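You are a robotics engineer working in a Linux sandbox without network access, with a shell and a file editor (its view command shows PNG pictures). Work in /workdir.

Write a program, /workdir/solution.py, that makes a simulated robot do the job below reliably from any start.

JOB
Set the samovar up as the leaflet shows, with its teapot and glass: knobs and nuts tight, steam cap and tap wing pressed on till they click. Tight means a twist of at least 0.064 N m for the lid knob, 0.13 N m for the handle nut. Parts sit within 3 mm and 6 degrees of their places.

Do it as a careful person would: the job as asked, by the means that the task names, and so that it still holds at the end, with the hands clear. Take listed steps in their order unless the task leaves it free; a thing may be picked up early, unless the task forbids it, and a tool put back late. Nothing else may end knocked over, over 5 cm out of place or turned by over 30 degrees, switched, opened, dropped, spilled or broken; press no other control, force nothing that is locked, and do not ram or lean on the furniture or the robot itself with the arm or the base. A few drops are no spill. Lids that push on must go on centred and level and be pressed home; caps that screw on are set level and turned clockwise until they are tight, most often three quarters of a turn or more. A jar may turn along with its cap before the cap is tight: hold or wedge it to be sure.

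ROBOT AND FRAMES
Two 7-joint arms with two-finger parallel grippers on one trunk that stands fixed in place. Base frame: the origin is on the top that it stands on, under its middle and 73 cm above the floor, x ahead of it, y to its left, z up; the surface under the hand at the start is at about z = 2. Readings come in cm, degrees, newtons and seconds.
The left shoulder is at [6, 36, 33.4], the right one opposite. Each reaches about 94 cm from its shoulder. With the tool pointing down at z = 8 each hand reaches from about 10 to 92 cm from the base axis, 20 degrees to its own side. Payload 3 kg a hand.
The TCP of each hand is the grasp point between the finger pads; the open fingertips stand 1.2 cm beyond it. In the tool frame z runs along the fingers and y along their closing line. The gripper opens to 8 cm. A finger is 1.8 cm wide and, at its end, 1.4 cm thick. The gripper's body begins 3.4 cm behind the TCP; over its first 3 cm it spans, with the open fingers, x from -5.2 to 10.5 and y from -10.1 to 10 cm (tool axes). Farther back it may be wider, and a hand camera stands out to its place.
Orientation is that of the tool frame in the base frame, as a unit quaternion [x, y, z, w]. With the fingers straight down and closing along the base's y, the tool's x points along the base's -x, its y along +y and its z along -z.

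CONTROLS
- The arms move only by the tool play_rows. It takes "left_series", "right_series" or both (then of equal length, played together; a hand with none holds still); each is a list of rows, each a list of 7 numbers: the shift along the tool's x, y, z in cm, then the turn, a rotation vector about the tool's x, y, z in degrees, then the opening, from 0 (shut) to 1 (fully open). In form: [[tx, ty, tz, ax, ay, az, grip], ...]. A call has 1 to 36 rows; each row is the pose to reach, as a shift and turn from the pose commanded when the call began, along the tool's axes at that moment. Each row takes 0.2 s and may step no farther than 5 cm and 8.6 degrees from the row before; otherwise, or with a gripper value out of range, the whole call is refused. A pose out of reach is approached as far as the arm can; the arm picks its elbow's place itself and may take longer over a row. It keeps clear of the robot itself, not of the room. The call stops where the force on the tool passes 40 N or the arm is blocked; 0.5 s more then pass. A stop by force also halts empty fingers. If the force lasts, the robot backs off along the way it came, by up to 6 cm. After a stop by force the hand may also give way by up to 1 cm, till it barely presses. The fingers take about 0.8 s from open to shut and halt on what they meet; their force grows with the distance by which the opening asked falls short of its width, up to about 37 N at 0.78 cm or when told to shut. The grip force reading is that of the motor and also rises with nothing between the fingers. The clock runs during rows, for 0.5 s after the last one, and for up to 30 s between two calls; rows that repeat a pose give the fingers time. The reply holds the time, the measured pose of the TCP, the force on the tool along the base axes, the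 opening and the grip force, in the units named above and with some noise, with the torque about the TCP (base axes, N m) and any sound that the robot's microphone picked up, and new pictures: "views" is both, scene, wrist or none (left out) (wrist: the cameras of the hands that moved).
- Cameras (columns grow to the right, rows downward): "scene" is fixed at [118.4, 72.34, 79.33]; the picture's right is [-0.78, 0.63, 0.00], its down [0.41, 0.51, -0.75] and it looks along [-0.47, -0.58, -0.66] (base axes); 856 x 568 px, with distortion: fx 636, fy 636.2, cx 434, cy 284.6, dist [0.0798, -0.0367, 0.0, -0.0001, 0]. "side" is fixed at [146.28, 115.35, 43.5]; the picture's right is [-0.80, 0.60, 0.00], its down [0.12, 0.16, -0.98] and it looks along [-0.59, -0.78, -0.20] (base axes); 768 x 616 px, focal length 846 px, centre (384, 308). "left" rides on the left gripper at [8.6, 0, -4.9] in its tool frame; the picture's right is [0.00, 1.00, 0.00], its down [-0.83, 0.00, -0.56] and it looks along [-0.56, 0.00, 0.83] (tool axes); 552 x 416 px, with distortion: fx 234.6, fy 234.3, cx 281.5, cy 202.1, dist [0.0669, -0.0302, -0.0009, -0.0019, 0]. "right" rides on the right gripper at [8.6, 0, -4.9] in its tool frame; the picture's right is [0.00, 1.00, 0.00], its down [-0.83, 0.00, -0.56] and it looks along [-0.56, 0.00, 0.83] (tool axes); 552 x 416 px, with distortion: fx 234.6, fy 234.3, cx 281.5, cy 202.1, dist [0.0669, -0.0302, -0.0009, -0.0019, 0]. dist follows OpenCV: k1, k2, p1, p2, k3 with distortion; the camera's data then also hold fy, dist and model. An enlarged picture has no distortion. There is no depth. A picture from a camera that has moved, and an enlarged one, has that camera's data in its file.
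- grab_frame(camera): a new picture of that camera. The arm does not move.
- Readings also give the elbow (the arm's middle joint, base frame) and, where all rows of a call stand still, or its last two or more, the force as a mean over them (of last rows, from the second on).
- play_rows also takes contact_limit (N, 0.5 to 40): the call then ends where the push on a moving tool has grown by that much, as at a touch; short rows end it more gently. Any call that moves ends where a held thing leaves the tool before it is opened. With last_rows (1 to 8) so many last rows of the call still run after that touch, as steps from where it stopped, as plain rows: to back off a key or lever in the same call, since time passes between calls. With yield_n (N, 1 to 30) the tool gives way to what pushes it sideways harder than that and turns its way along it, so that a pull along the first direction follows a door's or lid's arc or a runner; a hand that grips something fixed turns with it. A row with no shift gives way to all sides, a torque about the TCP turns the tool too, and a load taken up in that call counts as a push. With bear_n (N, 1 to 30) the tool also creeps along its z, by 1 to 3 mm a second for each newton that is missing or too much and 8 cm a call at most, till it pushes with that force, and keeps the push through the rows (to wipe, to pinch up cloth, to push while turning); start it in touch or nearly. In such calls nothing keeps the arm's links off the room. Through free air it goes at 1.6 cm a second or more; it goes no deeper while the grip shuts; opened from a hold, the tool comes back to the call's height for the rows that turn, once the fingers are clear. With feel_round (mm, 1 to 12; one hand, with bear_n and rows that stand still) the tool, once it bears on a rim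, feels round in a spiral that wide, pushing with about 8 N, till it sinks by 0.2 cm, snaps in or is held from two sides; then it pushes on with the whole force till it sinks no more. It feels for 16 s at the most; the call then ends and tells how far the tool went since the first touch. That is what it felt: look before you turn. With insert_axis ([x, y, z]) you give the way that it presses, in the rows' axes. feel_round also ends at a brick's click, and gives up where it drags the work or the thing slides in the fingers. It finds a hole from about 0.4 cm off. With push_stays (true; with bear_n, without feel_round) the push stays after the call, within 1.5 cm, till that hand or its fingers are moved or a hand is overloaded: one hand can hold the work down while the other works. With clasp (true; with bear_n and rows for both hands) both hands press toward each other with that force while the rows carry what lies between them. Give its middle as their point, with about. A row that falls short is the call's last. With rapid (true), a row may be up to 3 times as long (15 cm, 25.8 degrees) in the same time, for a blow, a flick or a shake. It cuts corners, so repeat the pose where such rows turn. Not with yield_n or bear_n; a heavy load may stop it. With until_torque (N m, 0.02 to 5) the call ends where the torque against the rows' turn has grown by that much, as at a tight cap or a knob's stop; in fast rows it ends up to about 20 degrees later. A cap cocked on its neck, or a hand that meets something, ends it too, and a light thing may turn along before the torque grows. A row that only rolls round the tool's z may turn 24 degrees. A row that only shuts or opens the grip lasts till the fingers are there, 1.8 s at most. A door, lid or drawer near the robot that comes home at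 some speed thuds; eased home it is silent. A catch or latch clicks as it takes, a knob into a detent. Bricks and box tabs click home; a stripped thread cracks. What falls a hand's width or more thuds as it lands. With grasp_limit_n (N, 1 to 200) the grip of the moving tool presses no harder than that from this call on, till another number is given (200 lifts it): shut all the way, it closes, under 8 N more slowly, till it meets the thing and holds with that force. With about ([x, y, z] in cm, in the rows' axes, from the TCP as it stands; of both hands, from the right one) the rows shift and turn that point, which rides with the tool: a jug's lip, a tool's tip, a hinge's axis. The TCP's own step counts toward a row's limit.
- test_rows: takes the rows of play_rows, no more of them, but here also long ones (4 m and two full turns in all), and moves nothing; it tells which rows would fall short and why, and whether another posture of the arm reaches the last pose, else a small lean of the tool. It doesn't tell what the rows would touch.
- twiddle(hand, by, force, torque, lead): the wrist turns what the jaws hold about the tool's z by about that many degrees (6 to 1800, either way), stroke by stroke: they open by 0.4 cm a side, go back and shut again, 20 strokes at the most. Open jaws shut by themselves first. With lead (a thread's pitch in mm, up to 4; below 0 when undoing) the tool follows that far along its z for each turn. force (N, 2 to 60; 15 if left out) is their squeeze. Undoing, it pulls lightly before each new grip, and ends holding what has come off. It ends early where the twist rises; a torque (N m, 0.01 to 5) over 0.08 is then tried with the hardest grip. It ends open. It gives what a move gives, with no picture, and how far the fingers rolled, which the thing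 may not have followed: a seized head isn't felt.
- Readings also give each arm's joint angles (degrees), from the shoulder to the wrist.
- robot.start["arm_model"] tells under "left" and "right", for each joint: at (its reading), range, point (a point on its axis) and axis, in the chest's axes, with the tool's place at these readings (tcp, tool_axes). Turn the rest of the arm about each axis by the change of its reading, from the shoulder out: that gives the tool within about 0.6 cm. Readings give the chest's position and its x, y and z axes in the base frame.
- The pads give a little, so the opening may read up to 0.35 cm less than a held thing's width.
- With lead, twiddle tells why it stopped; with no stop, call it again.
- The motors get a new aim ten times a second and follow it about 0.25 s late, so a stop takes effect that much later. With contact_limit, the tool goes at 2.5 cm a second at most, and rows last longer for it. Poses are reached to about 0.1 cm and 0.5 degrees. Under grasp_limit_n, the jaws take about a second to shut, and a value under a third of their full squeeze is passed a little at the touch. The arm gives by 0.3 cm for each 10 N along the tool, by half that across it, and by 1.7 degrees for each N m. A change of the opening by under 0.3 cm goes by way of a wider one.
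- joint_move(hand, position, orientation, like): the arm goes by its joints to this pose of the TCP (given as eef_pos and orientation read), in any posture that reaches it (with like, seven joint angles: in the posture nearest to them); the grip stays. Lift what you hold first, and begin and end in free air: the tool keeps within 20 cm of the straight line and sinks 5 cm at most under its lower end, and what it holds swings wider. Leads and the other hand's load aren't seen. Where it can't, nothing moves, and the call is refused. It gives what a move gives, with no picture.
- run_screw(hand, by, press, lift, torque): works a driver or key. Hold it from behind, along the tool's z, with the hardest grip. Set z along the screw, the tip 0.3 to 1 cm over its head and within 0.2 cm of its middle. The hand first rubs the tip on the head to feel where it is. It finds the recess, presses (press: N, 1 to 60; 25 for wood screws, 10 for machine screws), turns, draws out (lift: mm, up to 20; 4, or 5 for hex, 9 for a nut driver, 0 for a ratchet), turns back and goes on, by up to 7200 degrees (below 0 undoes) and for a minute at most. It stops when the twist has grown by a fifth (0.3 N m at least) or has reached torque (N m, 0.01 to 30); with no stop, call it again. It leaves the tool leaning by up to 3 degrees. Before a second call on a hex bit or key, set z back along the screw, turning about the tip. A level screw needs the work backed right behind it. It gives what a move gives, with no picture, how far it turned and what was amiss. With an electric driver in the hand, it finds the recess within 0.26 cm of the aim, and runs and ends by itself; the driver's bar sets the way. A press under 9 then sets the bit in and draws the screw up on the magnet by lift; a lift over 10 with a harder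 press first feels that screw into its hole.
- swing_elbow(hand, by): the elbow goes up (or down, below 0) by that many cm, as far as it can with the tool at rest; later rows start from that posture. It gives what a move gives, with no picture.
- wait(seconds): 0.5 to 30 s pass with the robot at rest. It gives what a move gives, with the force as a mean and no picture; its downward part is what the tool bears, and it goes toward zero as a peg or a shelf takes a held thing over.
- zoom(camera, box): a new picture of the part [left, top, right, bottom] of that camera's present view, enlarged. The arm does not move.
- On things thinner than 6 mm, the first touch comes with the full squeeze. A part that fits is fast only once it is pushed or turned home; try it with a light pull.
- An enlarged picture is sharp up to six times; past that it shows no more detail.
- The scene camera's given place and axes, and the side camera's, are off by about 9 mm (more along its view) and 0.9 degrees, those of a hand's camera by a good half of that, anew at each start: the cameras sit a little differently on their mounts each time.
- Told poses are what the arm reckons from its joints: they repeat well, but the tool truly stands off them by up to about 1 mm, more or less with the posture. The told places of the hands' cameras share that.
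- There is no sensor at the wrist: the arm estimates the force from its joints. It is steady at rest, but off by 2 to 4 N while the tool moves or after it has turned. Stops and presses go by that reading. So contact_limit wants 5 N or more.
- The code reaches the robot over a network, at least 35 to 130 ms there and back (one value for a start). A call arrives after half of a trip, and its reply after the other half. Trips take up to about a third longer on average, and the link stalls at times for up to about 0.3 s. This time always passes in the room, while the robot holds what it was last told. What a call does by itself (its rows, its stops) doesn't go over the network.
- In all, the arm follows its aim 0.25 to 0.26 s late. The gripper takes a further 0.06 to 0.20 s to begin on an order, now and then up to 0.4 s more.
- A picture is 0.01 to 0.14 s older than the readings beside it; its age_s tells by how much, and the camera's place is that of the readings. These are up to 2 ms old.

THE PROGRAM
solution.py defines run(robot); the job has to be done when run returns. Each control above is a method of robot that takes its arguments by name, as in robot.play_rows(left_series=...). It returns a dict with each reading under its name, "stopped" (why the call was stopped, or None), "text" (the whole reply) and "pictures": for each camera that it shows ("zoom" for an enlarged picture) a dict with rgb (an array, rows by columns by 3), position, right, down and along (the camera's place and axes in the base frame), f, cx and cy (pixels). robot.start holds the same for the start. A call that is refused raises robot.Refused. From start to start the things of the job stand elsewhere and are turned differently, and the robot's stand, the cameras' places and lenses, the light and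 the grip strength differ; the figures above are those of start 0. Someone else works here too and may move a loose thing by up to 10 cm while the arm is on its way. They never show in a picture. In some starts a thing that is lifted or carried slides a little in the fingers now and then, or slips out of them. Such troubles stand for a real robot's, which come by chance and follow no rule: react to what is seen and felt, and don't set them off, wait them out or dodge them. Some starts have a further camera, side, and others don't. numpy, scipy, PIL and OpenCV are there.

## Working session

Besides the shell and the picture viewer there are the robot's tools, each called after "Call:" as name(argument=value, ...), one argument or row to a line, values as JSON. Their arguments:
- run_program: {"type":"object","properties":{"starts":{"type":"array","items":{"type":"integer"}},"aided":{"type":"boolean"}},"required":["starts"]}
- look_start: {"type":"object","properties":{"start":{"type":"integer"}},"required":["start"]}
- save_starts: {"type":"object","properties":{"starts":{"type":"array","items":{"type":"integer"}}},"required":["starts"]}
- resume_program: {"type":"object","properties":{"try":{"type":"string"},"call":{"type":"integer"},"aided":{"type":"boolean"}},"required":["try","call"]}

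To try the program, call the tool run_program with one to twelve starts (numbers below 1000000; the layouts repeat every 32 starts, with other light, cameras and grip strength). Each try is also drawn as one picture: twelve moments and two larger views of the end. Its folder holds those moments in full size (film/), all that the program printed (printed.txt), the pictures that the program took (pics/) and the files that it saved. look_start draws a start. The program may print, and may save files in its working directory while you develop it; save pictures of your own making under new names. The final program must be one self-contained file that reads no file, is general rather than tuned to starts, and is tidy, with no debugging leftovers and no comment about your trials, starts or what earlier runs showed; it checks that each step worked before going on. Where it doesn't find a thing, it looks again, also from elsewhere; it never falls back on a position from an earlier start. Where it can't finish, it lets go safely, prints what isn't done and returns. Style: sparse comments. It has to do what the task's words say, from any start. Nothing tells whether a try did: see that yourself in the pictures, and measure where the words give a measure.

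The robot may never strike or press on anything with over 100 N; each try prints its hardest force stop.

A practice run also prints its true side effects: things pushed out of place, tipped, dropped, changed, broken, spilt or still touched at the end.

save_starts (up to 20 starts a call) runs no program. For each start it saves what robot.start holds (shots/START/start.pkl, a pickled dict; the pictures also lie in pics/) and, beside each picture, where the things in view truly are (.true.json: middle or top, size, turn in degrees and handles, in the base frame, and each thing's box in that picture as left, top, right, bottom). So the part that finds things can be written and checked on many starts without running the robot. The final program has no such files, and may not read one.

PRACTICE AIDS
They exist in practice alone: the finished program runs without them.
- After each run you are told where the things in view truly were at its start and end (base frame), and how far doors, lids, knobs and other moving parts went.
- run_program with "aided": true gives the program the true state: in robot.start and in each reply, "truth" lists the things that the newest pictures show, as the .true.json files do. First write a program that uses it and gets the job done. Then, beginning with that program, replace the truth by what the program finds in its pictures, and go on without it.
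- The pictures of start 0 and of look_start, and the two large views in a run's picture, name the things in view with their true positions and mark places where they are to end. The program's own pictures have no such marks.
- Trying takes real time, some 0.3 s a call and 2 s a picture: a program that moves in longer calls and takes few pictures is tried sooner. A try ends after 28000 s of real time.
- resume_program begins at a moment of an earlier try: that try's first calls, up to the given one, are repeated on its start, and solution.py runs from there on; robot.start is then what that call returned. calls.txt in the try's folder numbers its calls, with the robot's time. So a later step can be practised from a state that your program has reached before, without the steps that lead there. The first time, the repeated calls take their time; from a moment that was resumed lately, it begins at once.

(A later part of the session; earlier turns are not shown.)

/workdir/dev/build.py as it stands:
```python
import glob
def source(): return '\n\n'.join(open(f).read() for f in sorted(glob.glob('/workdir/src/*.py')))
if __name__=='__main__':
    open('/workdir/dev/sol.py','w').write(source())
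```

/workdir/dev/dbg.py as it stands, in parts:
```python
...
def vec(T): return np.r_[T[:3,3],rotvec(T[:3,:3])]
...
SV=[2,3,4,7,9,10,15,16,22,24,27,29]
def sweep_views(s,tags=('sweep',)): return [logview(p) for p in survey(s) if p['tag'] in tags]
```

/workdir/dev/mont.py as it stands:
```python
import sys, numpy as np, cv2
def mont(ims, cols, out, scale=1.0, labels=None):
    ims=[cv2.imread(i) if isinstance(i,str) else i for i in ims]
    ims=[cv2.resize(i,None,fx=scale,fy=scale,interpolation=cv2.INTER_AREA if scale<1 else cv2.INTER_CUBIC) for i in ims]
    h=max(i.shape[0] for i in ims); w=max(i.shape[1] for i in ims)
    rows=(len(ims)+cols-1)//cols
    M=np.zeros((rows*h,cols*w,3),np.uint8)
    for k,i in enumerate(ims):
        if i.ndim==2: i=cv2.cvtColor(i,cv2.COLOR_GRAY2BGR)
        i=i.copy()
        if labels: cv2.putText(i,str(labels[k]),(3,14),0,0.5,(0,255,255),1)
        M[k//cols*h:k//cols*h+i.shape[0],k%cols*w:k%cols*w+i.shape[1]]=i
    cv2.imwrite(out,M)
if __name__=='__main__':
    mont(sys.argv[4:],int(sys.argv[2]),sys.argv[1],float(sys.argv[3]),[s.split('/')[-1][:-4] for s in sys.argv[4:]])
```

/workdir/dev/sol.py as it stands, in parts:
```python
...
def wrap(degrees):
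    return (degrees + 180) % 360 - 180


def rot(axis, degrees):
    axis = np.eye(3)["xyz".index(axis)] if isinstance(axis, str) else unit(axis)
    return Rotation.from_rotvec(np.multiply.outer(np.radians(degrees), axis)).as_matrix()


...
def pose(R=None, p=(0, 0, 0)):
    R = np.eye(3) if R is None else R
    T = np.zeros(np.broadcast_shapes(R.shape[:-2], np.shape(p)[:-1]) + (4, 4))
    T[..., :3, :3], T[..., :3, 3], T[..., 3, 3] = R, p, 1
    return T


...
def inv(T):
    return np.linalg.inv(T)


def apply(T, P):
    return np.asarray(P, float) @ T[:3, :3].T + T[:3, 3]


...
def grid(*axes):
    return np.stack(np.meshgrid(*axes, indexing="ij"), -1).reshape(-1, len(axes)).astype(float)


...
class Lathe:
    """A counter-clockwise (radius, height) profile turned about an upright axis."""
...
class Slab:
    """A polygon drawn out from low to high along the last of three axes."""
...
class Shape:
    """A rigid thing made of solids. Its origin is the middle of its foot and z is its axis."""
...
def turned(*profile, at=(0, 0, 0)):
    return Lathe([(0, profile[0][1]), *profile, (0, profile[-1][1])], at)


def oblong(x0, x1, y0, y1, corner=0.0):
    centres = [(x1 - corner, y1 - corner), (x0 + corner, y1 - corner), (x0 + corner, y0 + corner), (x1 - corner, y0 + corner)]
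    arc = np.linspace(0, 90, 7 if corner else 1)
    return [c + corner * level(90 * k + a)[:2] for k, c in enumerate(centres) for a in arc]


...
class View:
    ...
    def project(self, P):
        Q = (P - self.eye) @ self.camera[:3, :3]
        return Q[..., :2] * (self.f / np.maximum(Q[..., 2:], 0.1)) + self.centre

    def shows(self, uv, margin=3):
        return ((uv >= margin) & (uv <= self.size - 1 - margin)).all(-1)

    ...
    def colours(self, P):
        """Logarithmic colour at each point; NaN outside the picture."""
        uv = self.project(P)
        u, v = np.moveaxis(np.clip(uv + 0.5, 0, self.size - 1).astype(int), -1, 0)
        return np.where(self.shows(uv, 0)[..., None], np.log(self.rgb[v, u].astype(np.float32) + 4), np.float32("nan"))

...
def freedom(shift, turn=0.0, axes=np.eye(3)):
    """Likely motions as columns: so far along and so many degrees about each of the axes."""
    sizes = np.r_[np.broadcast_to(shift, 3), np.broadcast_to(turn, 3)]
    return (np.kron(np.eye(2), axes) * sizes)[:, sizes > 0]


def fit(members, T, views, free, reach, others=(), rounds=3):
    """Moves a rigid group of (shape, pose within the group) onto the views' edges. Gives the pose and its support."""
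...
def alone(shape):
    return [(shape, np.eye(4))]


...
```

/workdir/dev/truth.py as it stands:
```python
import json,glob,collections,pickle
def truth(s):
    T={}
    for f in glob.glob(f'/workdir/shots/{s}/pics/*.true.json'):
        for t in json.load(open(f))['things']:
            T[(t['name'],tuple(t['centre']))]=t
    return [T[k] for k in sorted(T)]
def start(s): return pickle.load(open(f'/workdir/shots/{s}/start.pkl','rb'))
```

View /workdir/v/a.png

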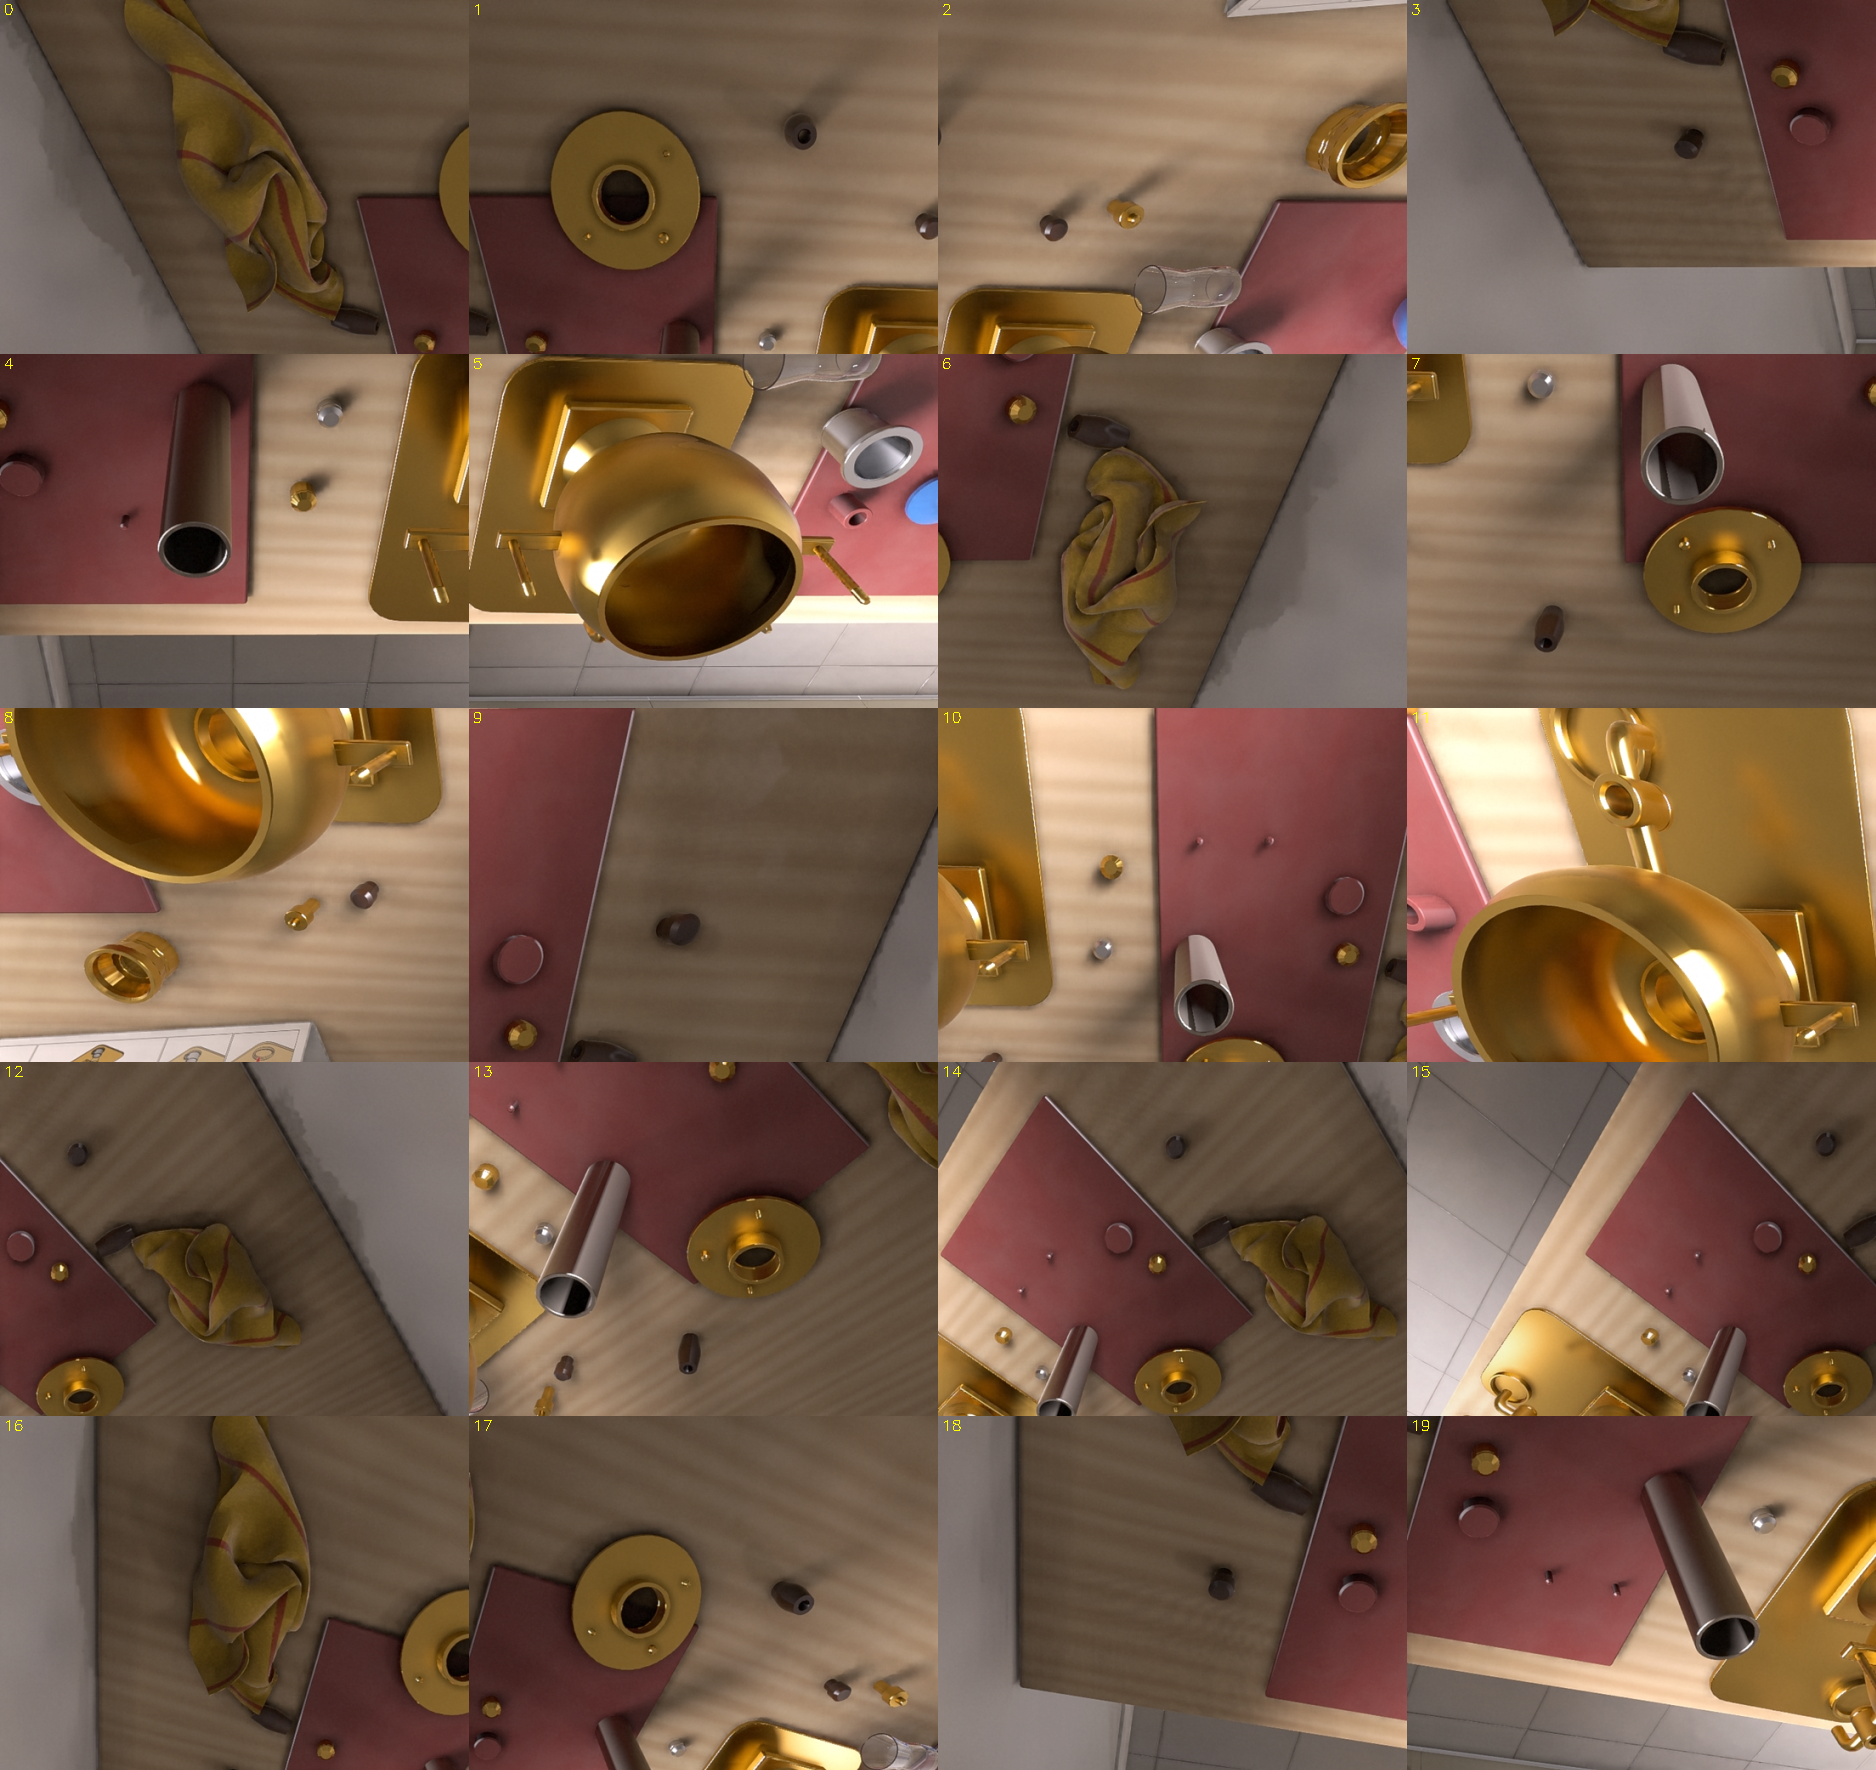

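View /workdir/v/b.png

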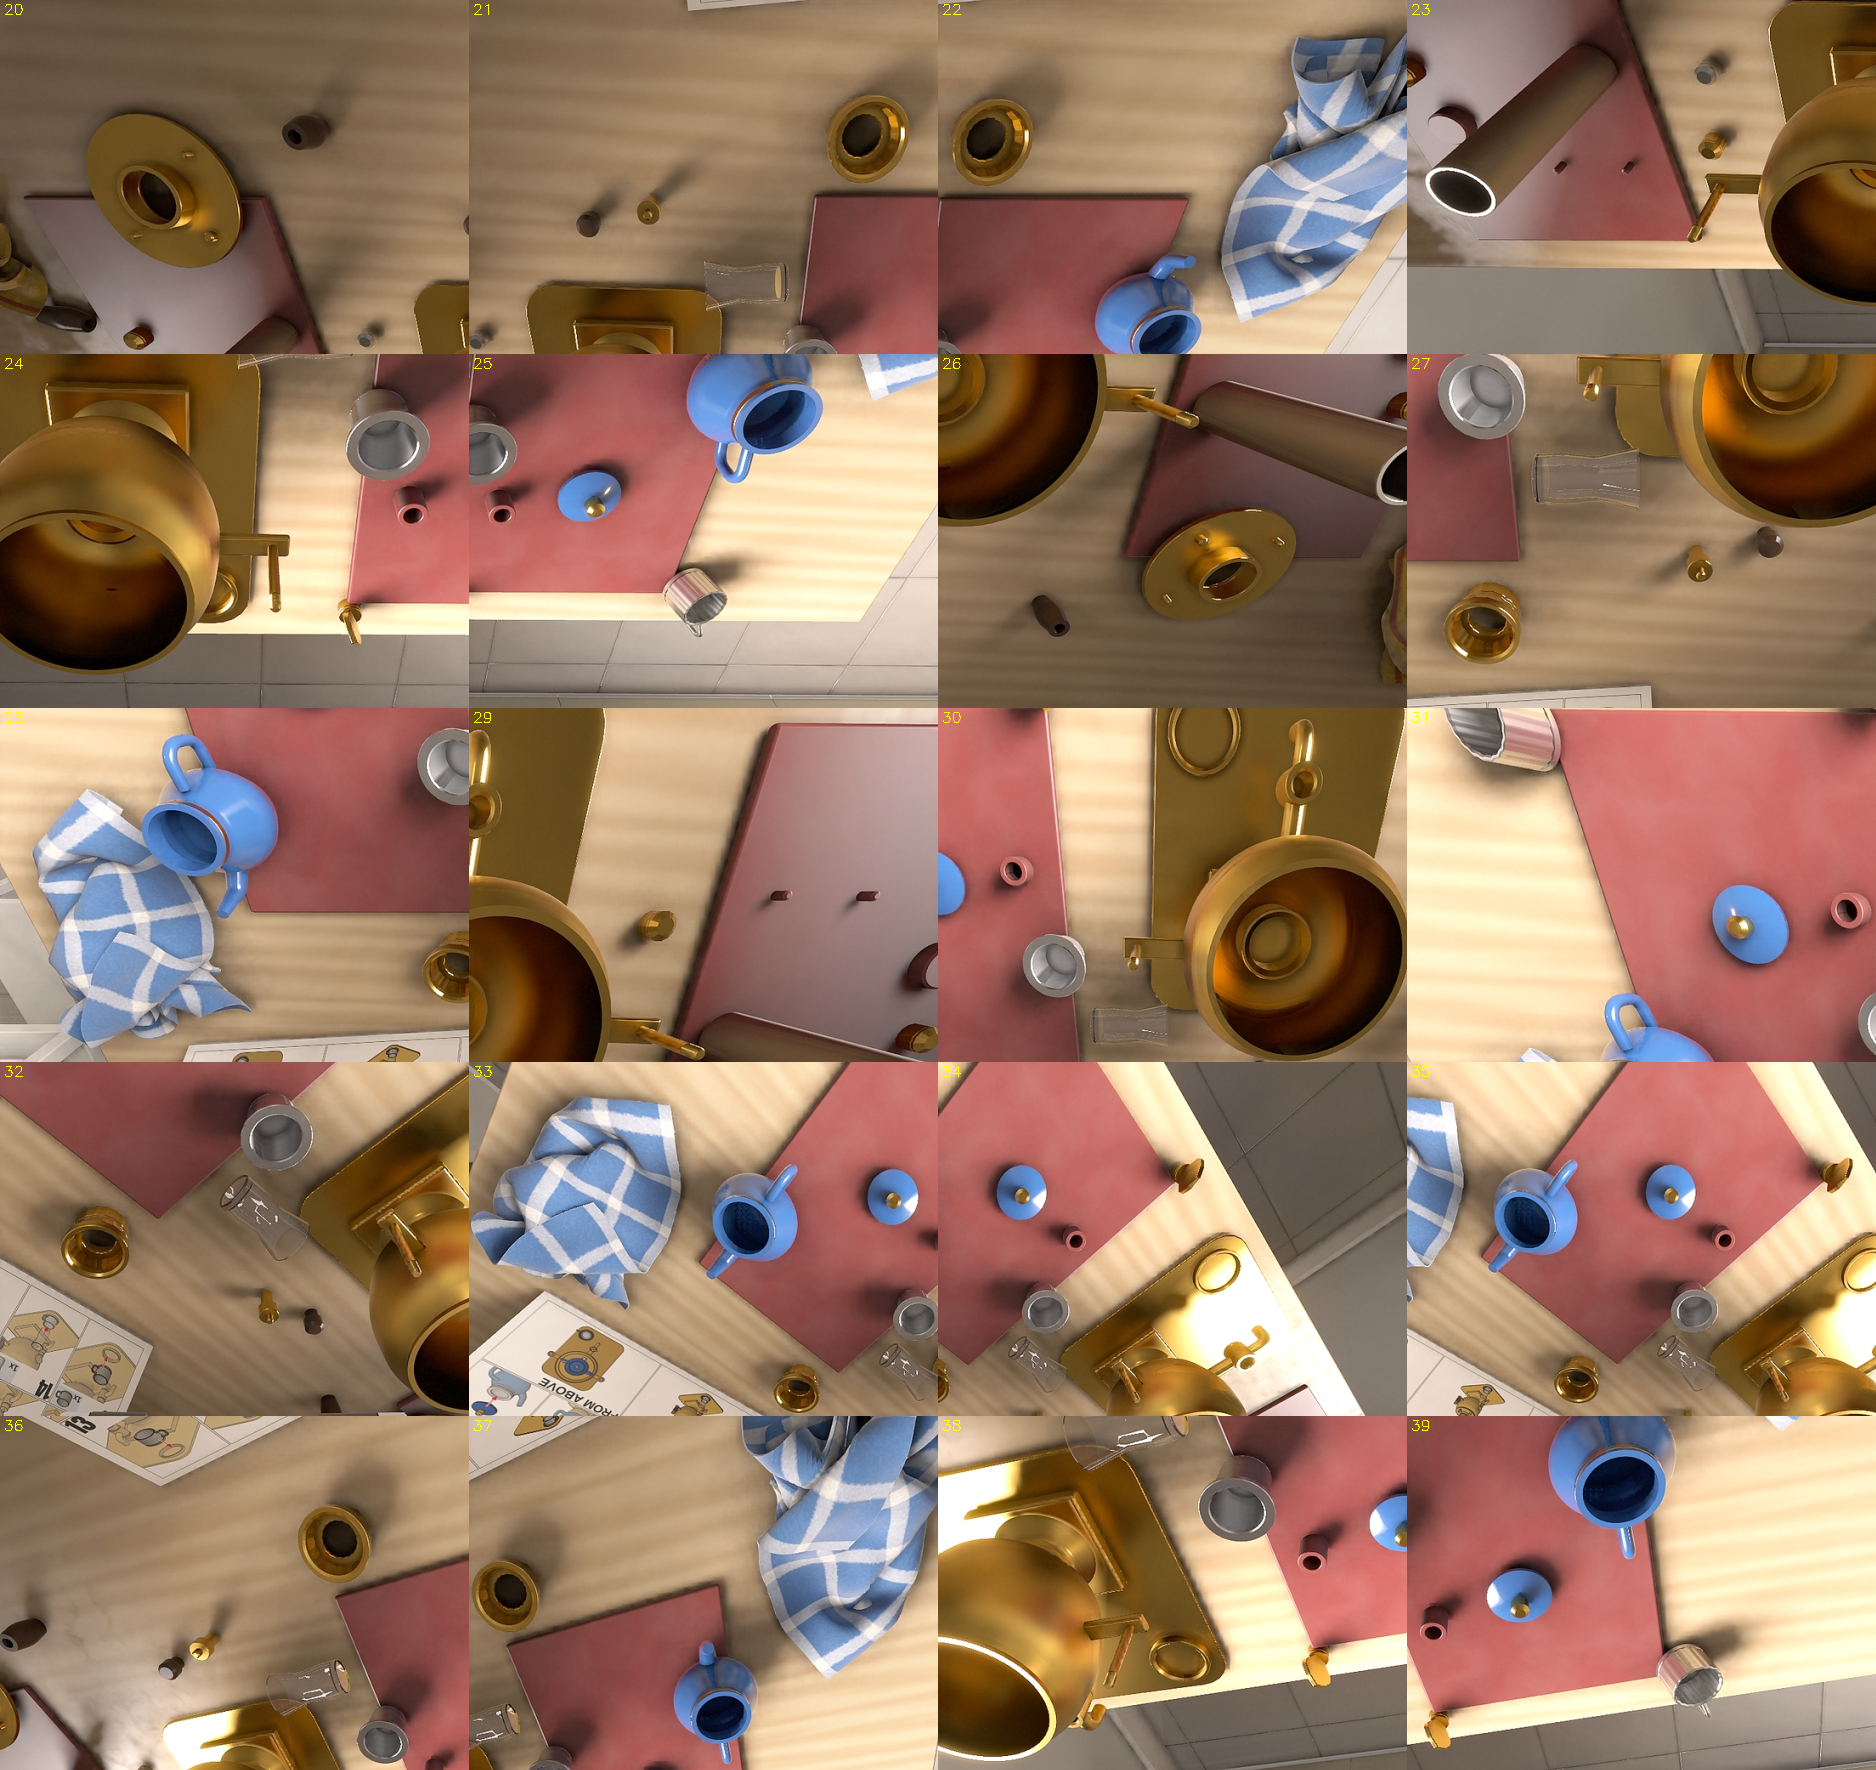

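```bash
cd /workdir/dev && cat > m12.py <<'E'
from dbg import *
import warnings; warnings.simplefilter('ignore')
xs,ys=np.arange(40,96,.2),np.arange(-68,62,.2); P=grid(xs,ys,[2.8]).reshape(len(xs),len(ys),3)
out={}; ims=[]
for s in SV:
    V=sweep_views(s); t0=time.time()
    F=np.nanmedian([v.colours(P)@np.float32([1,-2,1]) for v in V],0)
    m=cv2.morphologyEx((F>.3).astype(np.uint8),cv2.MORPH_OPEN,np.ones((5,5),np.uint8))
    n,lab,st,_=cv2.connectedComponentsWithStats(m); R=[]
    for k in np.argsort(-st[1:,4])[:2]+1:
        (cx,cy),(w,h),a=cv2.minAreaRect(P[lab==k][:,:2].astype(np.float32))
        if w<h: w,h,a=h,w,a-90
        R.append((cx,cy,w,h,wrap(2*a)/2))
    R.sort(key=lambda r:r[1]); print(s,np.round(R,1).ravel(),round(time.time()-t0,1)); out[s]=R
    if len(ims)<12:
      for cx,cy,w,h,a in R:
        Q=apply(pose(rot('z',a),(cx,cy,2.8)),grid(np.arange(-18,18,.1),np.arange(-12,12,.1),[0])).reshape(360,240,3)
        C=np.nanmedian([v.colours(Q) for v in V],0); ims.append(np.clip(np.exp(np.nan_to_num(C)*.8)*3.4,0,255).astype(np.uint8)[...,::-1])
pickle.dump(out,open('mats.pkl','wb')); mont(ims,6,'../v/a.png')
E
python m12.py
```

```text
2 [ 70.7 -34.1  31.8  21.    0.   69.4  24.3  31.6  20.6   0. ] 0.7
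3 [ 68.7 -24.   31.7  20.8   3.1  69.5  34.3  31.8  20.6   0. ] 0.6
4 [ 69.4 -28.7  31.6  20.6   0.   69.4  29.3  31.6  20.6   0. ] 0.6
7 [ 69.5 -28.6  31.8  20.8   0.   69.5  29.2  31.8  20.8   0. ] 0.7
9 [ 69.4 -23.7  31.6  20.6   0.   69.8  34.3  32.4  20.6   0. ] 0.7
10 [ 68.2 -23.8  31.6  20.8   0.   69.5  34.3  31.8  20.6   0. ] 0.7
15 [ 69.4 -33.7  31.6  20.6   0.   70.1  24.2  33.   20.8   0. ] 0.7
16 [ 69.6 -24.3  31.8  20.8  -0.6  70.6  35.4  33.4  20.8  -1. ] 0.8
22 [ 69.4 -23.6  31.6  20.8   0.   70.9  33.8  32.1  20.9  -1.9] 0.7
24 [ 69.6 -23.6  32.   20.8   0.   69.5  34.3  31.8  20.6   0. ] 0.7
27 [ 69.4 -23.6  31.2  20.8   0.   69.6  34.2  32.   20.8   0. ] 0.8
29 [ 69.4 -23.7  31.6  20.6   0.   69.7  34.3  31.8  20.6   0. ] 0.7
```

View /workdir/v/a.png

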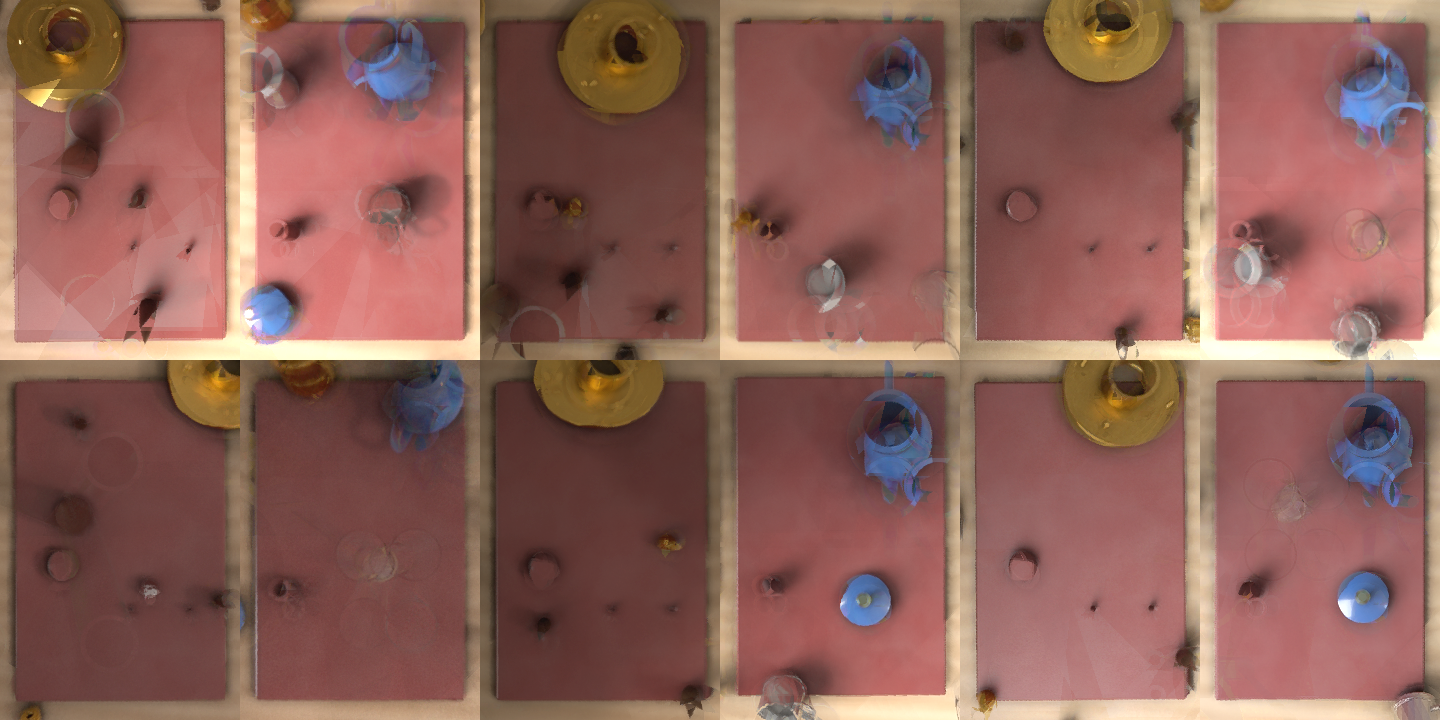

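```bash
cd /workdir/dev && cat > m13.py <<'E'
from dbg import *
M=pickle.load(open('mats.pkl','rb'))
slab=Shape(Slab(oblong(-16,16,-10.5,10.5),0,.8),step=1)
res={}
for s in (4,24,9,29):
    V=sweep_views(s)
    for k,(cx,cy,w,h,a) in enumerate(M[s]):
        T,sup=fit(alone(slab),pose(rot('z',a),(cx,cy,2)),V,freedom([.3,.3,.05],[0,0,1]),.8); print(s,k,vec(T),round(sup,2))
        for nm,at,rs,hs in ([('boss',(2.5,-5.7),[1.3,1.4,1.5,1.6],[.4,.6,.8,1,1.2]),('peg',(6.8,1.2),[.15,.2,.25,.3],[.8,1,1.2,1.5]),('peg',(6.8,7),[.15,.2,.25,.3],[.8,1,1.2,1.5])],[('sock',(5,-7.6),[.85,.9,.95,1,1.05],[1.4,1.6,1.8,2,2.2])])[k]:
            if s not in(24,9): continue
            o=[]
            for r in rs:
                for h in hs:
                    sh=Shape(turned((r,0),(r,h)) if nm!='sock' else Lathe([(.65,0),(r,0),(r,h),(.65,h)]))
                    vs=[v for v in V if v.shows(v.project(apply(T,(*at,1))),20)]
                    U,sup=fit(alone(sh),T@pose(p=(*at,.8)),vs,freedom([.2,.2,0]),.5,rounds=2); o.append((round(sup,2),r,h,(inv(T)@U)[:2,3].round(2).tolist()))
            print('   ',nm,max(o))
import collections
for s in range(32):
    for t in truth(s):
        if t['name']=='samovar body': print(s,t['centre'],t['yaw'],t['tilt'],end='; ')
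E
time python m13.py
```

```text
4 0 [ 69.461 -28.787   1.89    0.      0.      0.018] 0.4
4 1 [69.486 29.542  1.819  0.     0.     0.084] 0.44
24 0 [ 69.534 -23.532   2.086   0.      0.     -0.086] 0.42
    boss (np.float64(0.42), 1.5, 1.2, [2.63, -6.08])
    peg (np.float64(0.41), 0.15, 0.8, [6.78, 1.19])
    peg (np.float64(0.4), 0.15, 0.8, [6.77, 6.98])
24 1 [69.487 34.453  2.026  0.     0.     0.072] 0.43
    sock (np.float64(0.39), 0.85, 2.2, [5.11, -7.41])
9 0 [ 69.416 -23.614   1.966   0.      0.     -0.07 ] 0.37
    boss (np.float64(0.5), 1.5, 1.2, [2.6, -5.85])
    peg (np.float64(0.38), 0.15, 0.8, [6.82, 1.2])
    peg (np.float64(0.46), 0.2, 0.8, [6.8, 6.99])
9 1 [69.346 34.537  1.881  0.     0.    -0.017] 0.5
    sock (np.float64(0.41), 1, 2.2, [5.12, -7.2])
29 0 [ 69.488 -23.698   1.972   0.      0.      0.119] 0.42
29 1 [69.486 34.454  1.996  0.     0.     0.105] 0.49
0 [56.9, 7.1, 10.4] 84.0 0; 1 [67.0, -4.7, 10.4] 90.0 0; 2 [60.5, -6.0, 10.4] 101.0 0; 3 [66.8, 4.4, 10.4] 90.0 0; 4 [65.9, -3.9, 10.4] -91.0 0; 5 [71.1, 5.0, 10.4] 89.0 0; 6 [67.0, 5.3, 10.4] 90.0 0; 7 [56.6, 2.5, 10.4] -85.0 0; 8 [70.4, 1.8, 10.4] -180.0 0; 9 [68.3, 8.6, 10.4] -180.0 0; 10 [67.5, 6.0, 10.4] -91.0 0; 11 [67.0, -4.7, 10.4] 90.0 0; 12 [58.5, 2.7, 10.4] -87.0 0; 13 [64.0, 0.2, 10.4] 92.0 0; 14 [66.7, 0.7, 10.4] 88.0 0; 15 [66.0, -3.7, 10.4] 87.0 0; 16 [60.9, 1.5, 10.4] 88.0 0; 17 [67.0, 5.3, 10.4] 90.0 0; 18 [64.8, 4.2, 10.4] 80.0 0; 19 [67.0, 5.3, 10.4] 90.0 0; 20 [66.6, 4.2, 10.4] 89.0 0; 21 [65.5, 5.8, 10.4] 88.0 0; 22 [68.4, 6.4, 10.4] 84.0 0; 23 [67.0, 5.3, 10.4] 90.0 0; 24 [74.9, 6.5, 10.4] 88.0 0; 25 [63.2, 9.2, 10.4] -91.0 0; 26 [67.0, 5.3, 10.4] 90.0 0; 27 [61.6, 4.6, 10.4] 104.0 0; 28 [69.4, 5.5, 10.4] 90.0 0; 29 [62.4, 5.4, 10.4] 91.0 0; 30 [57.5, 8.2, 10.4] 3.0 0; 31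 [61.8, 4.1, 10.4] -89.0 0; 
real	0m7.149s
user	0m11.785s
sys	0m0.072s
```

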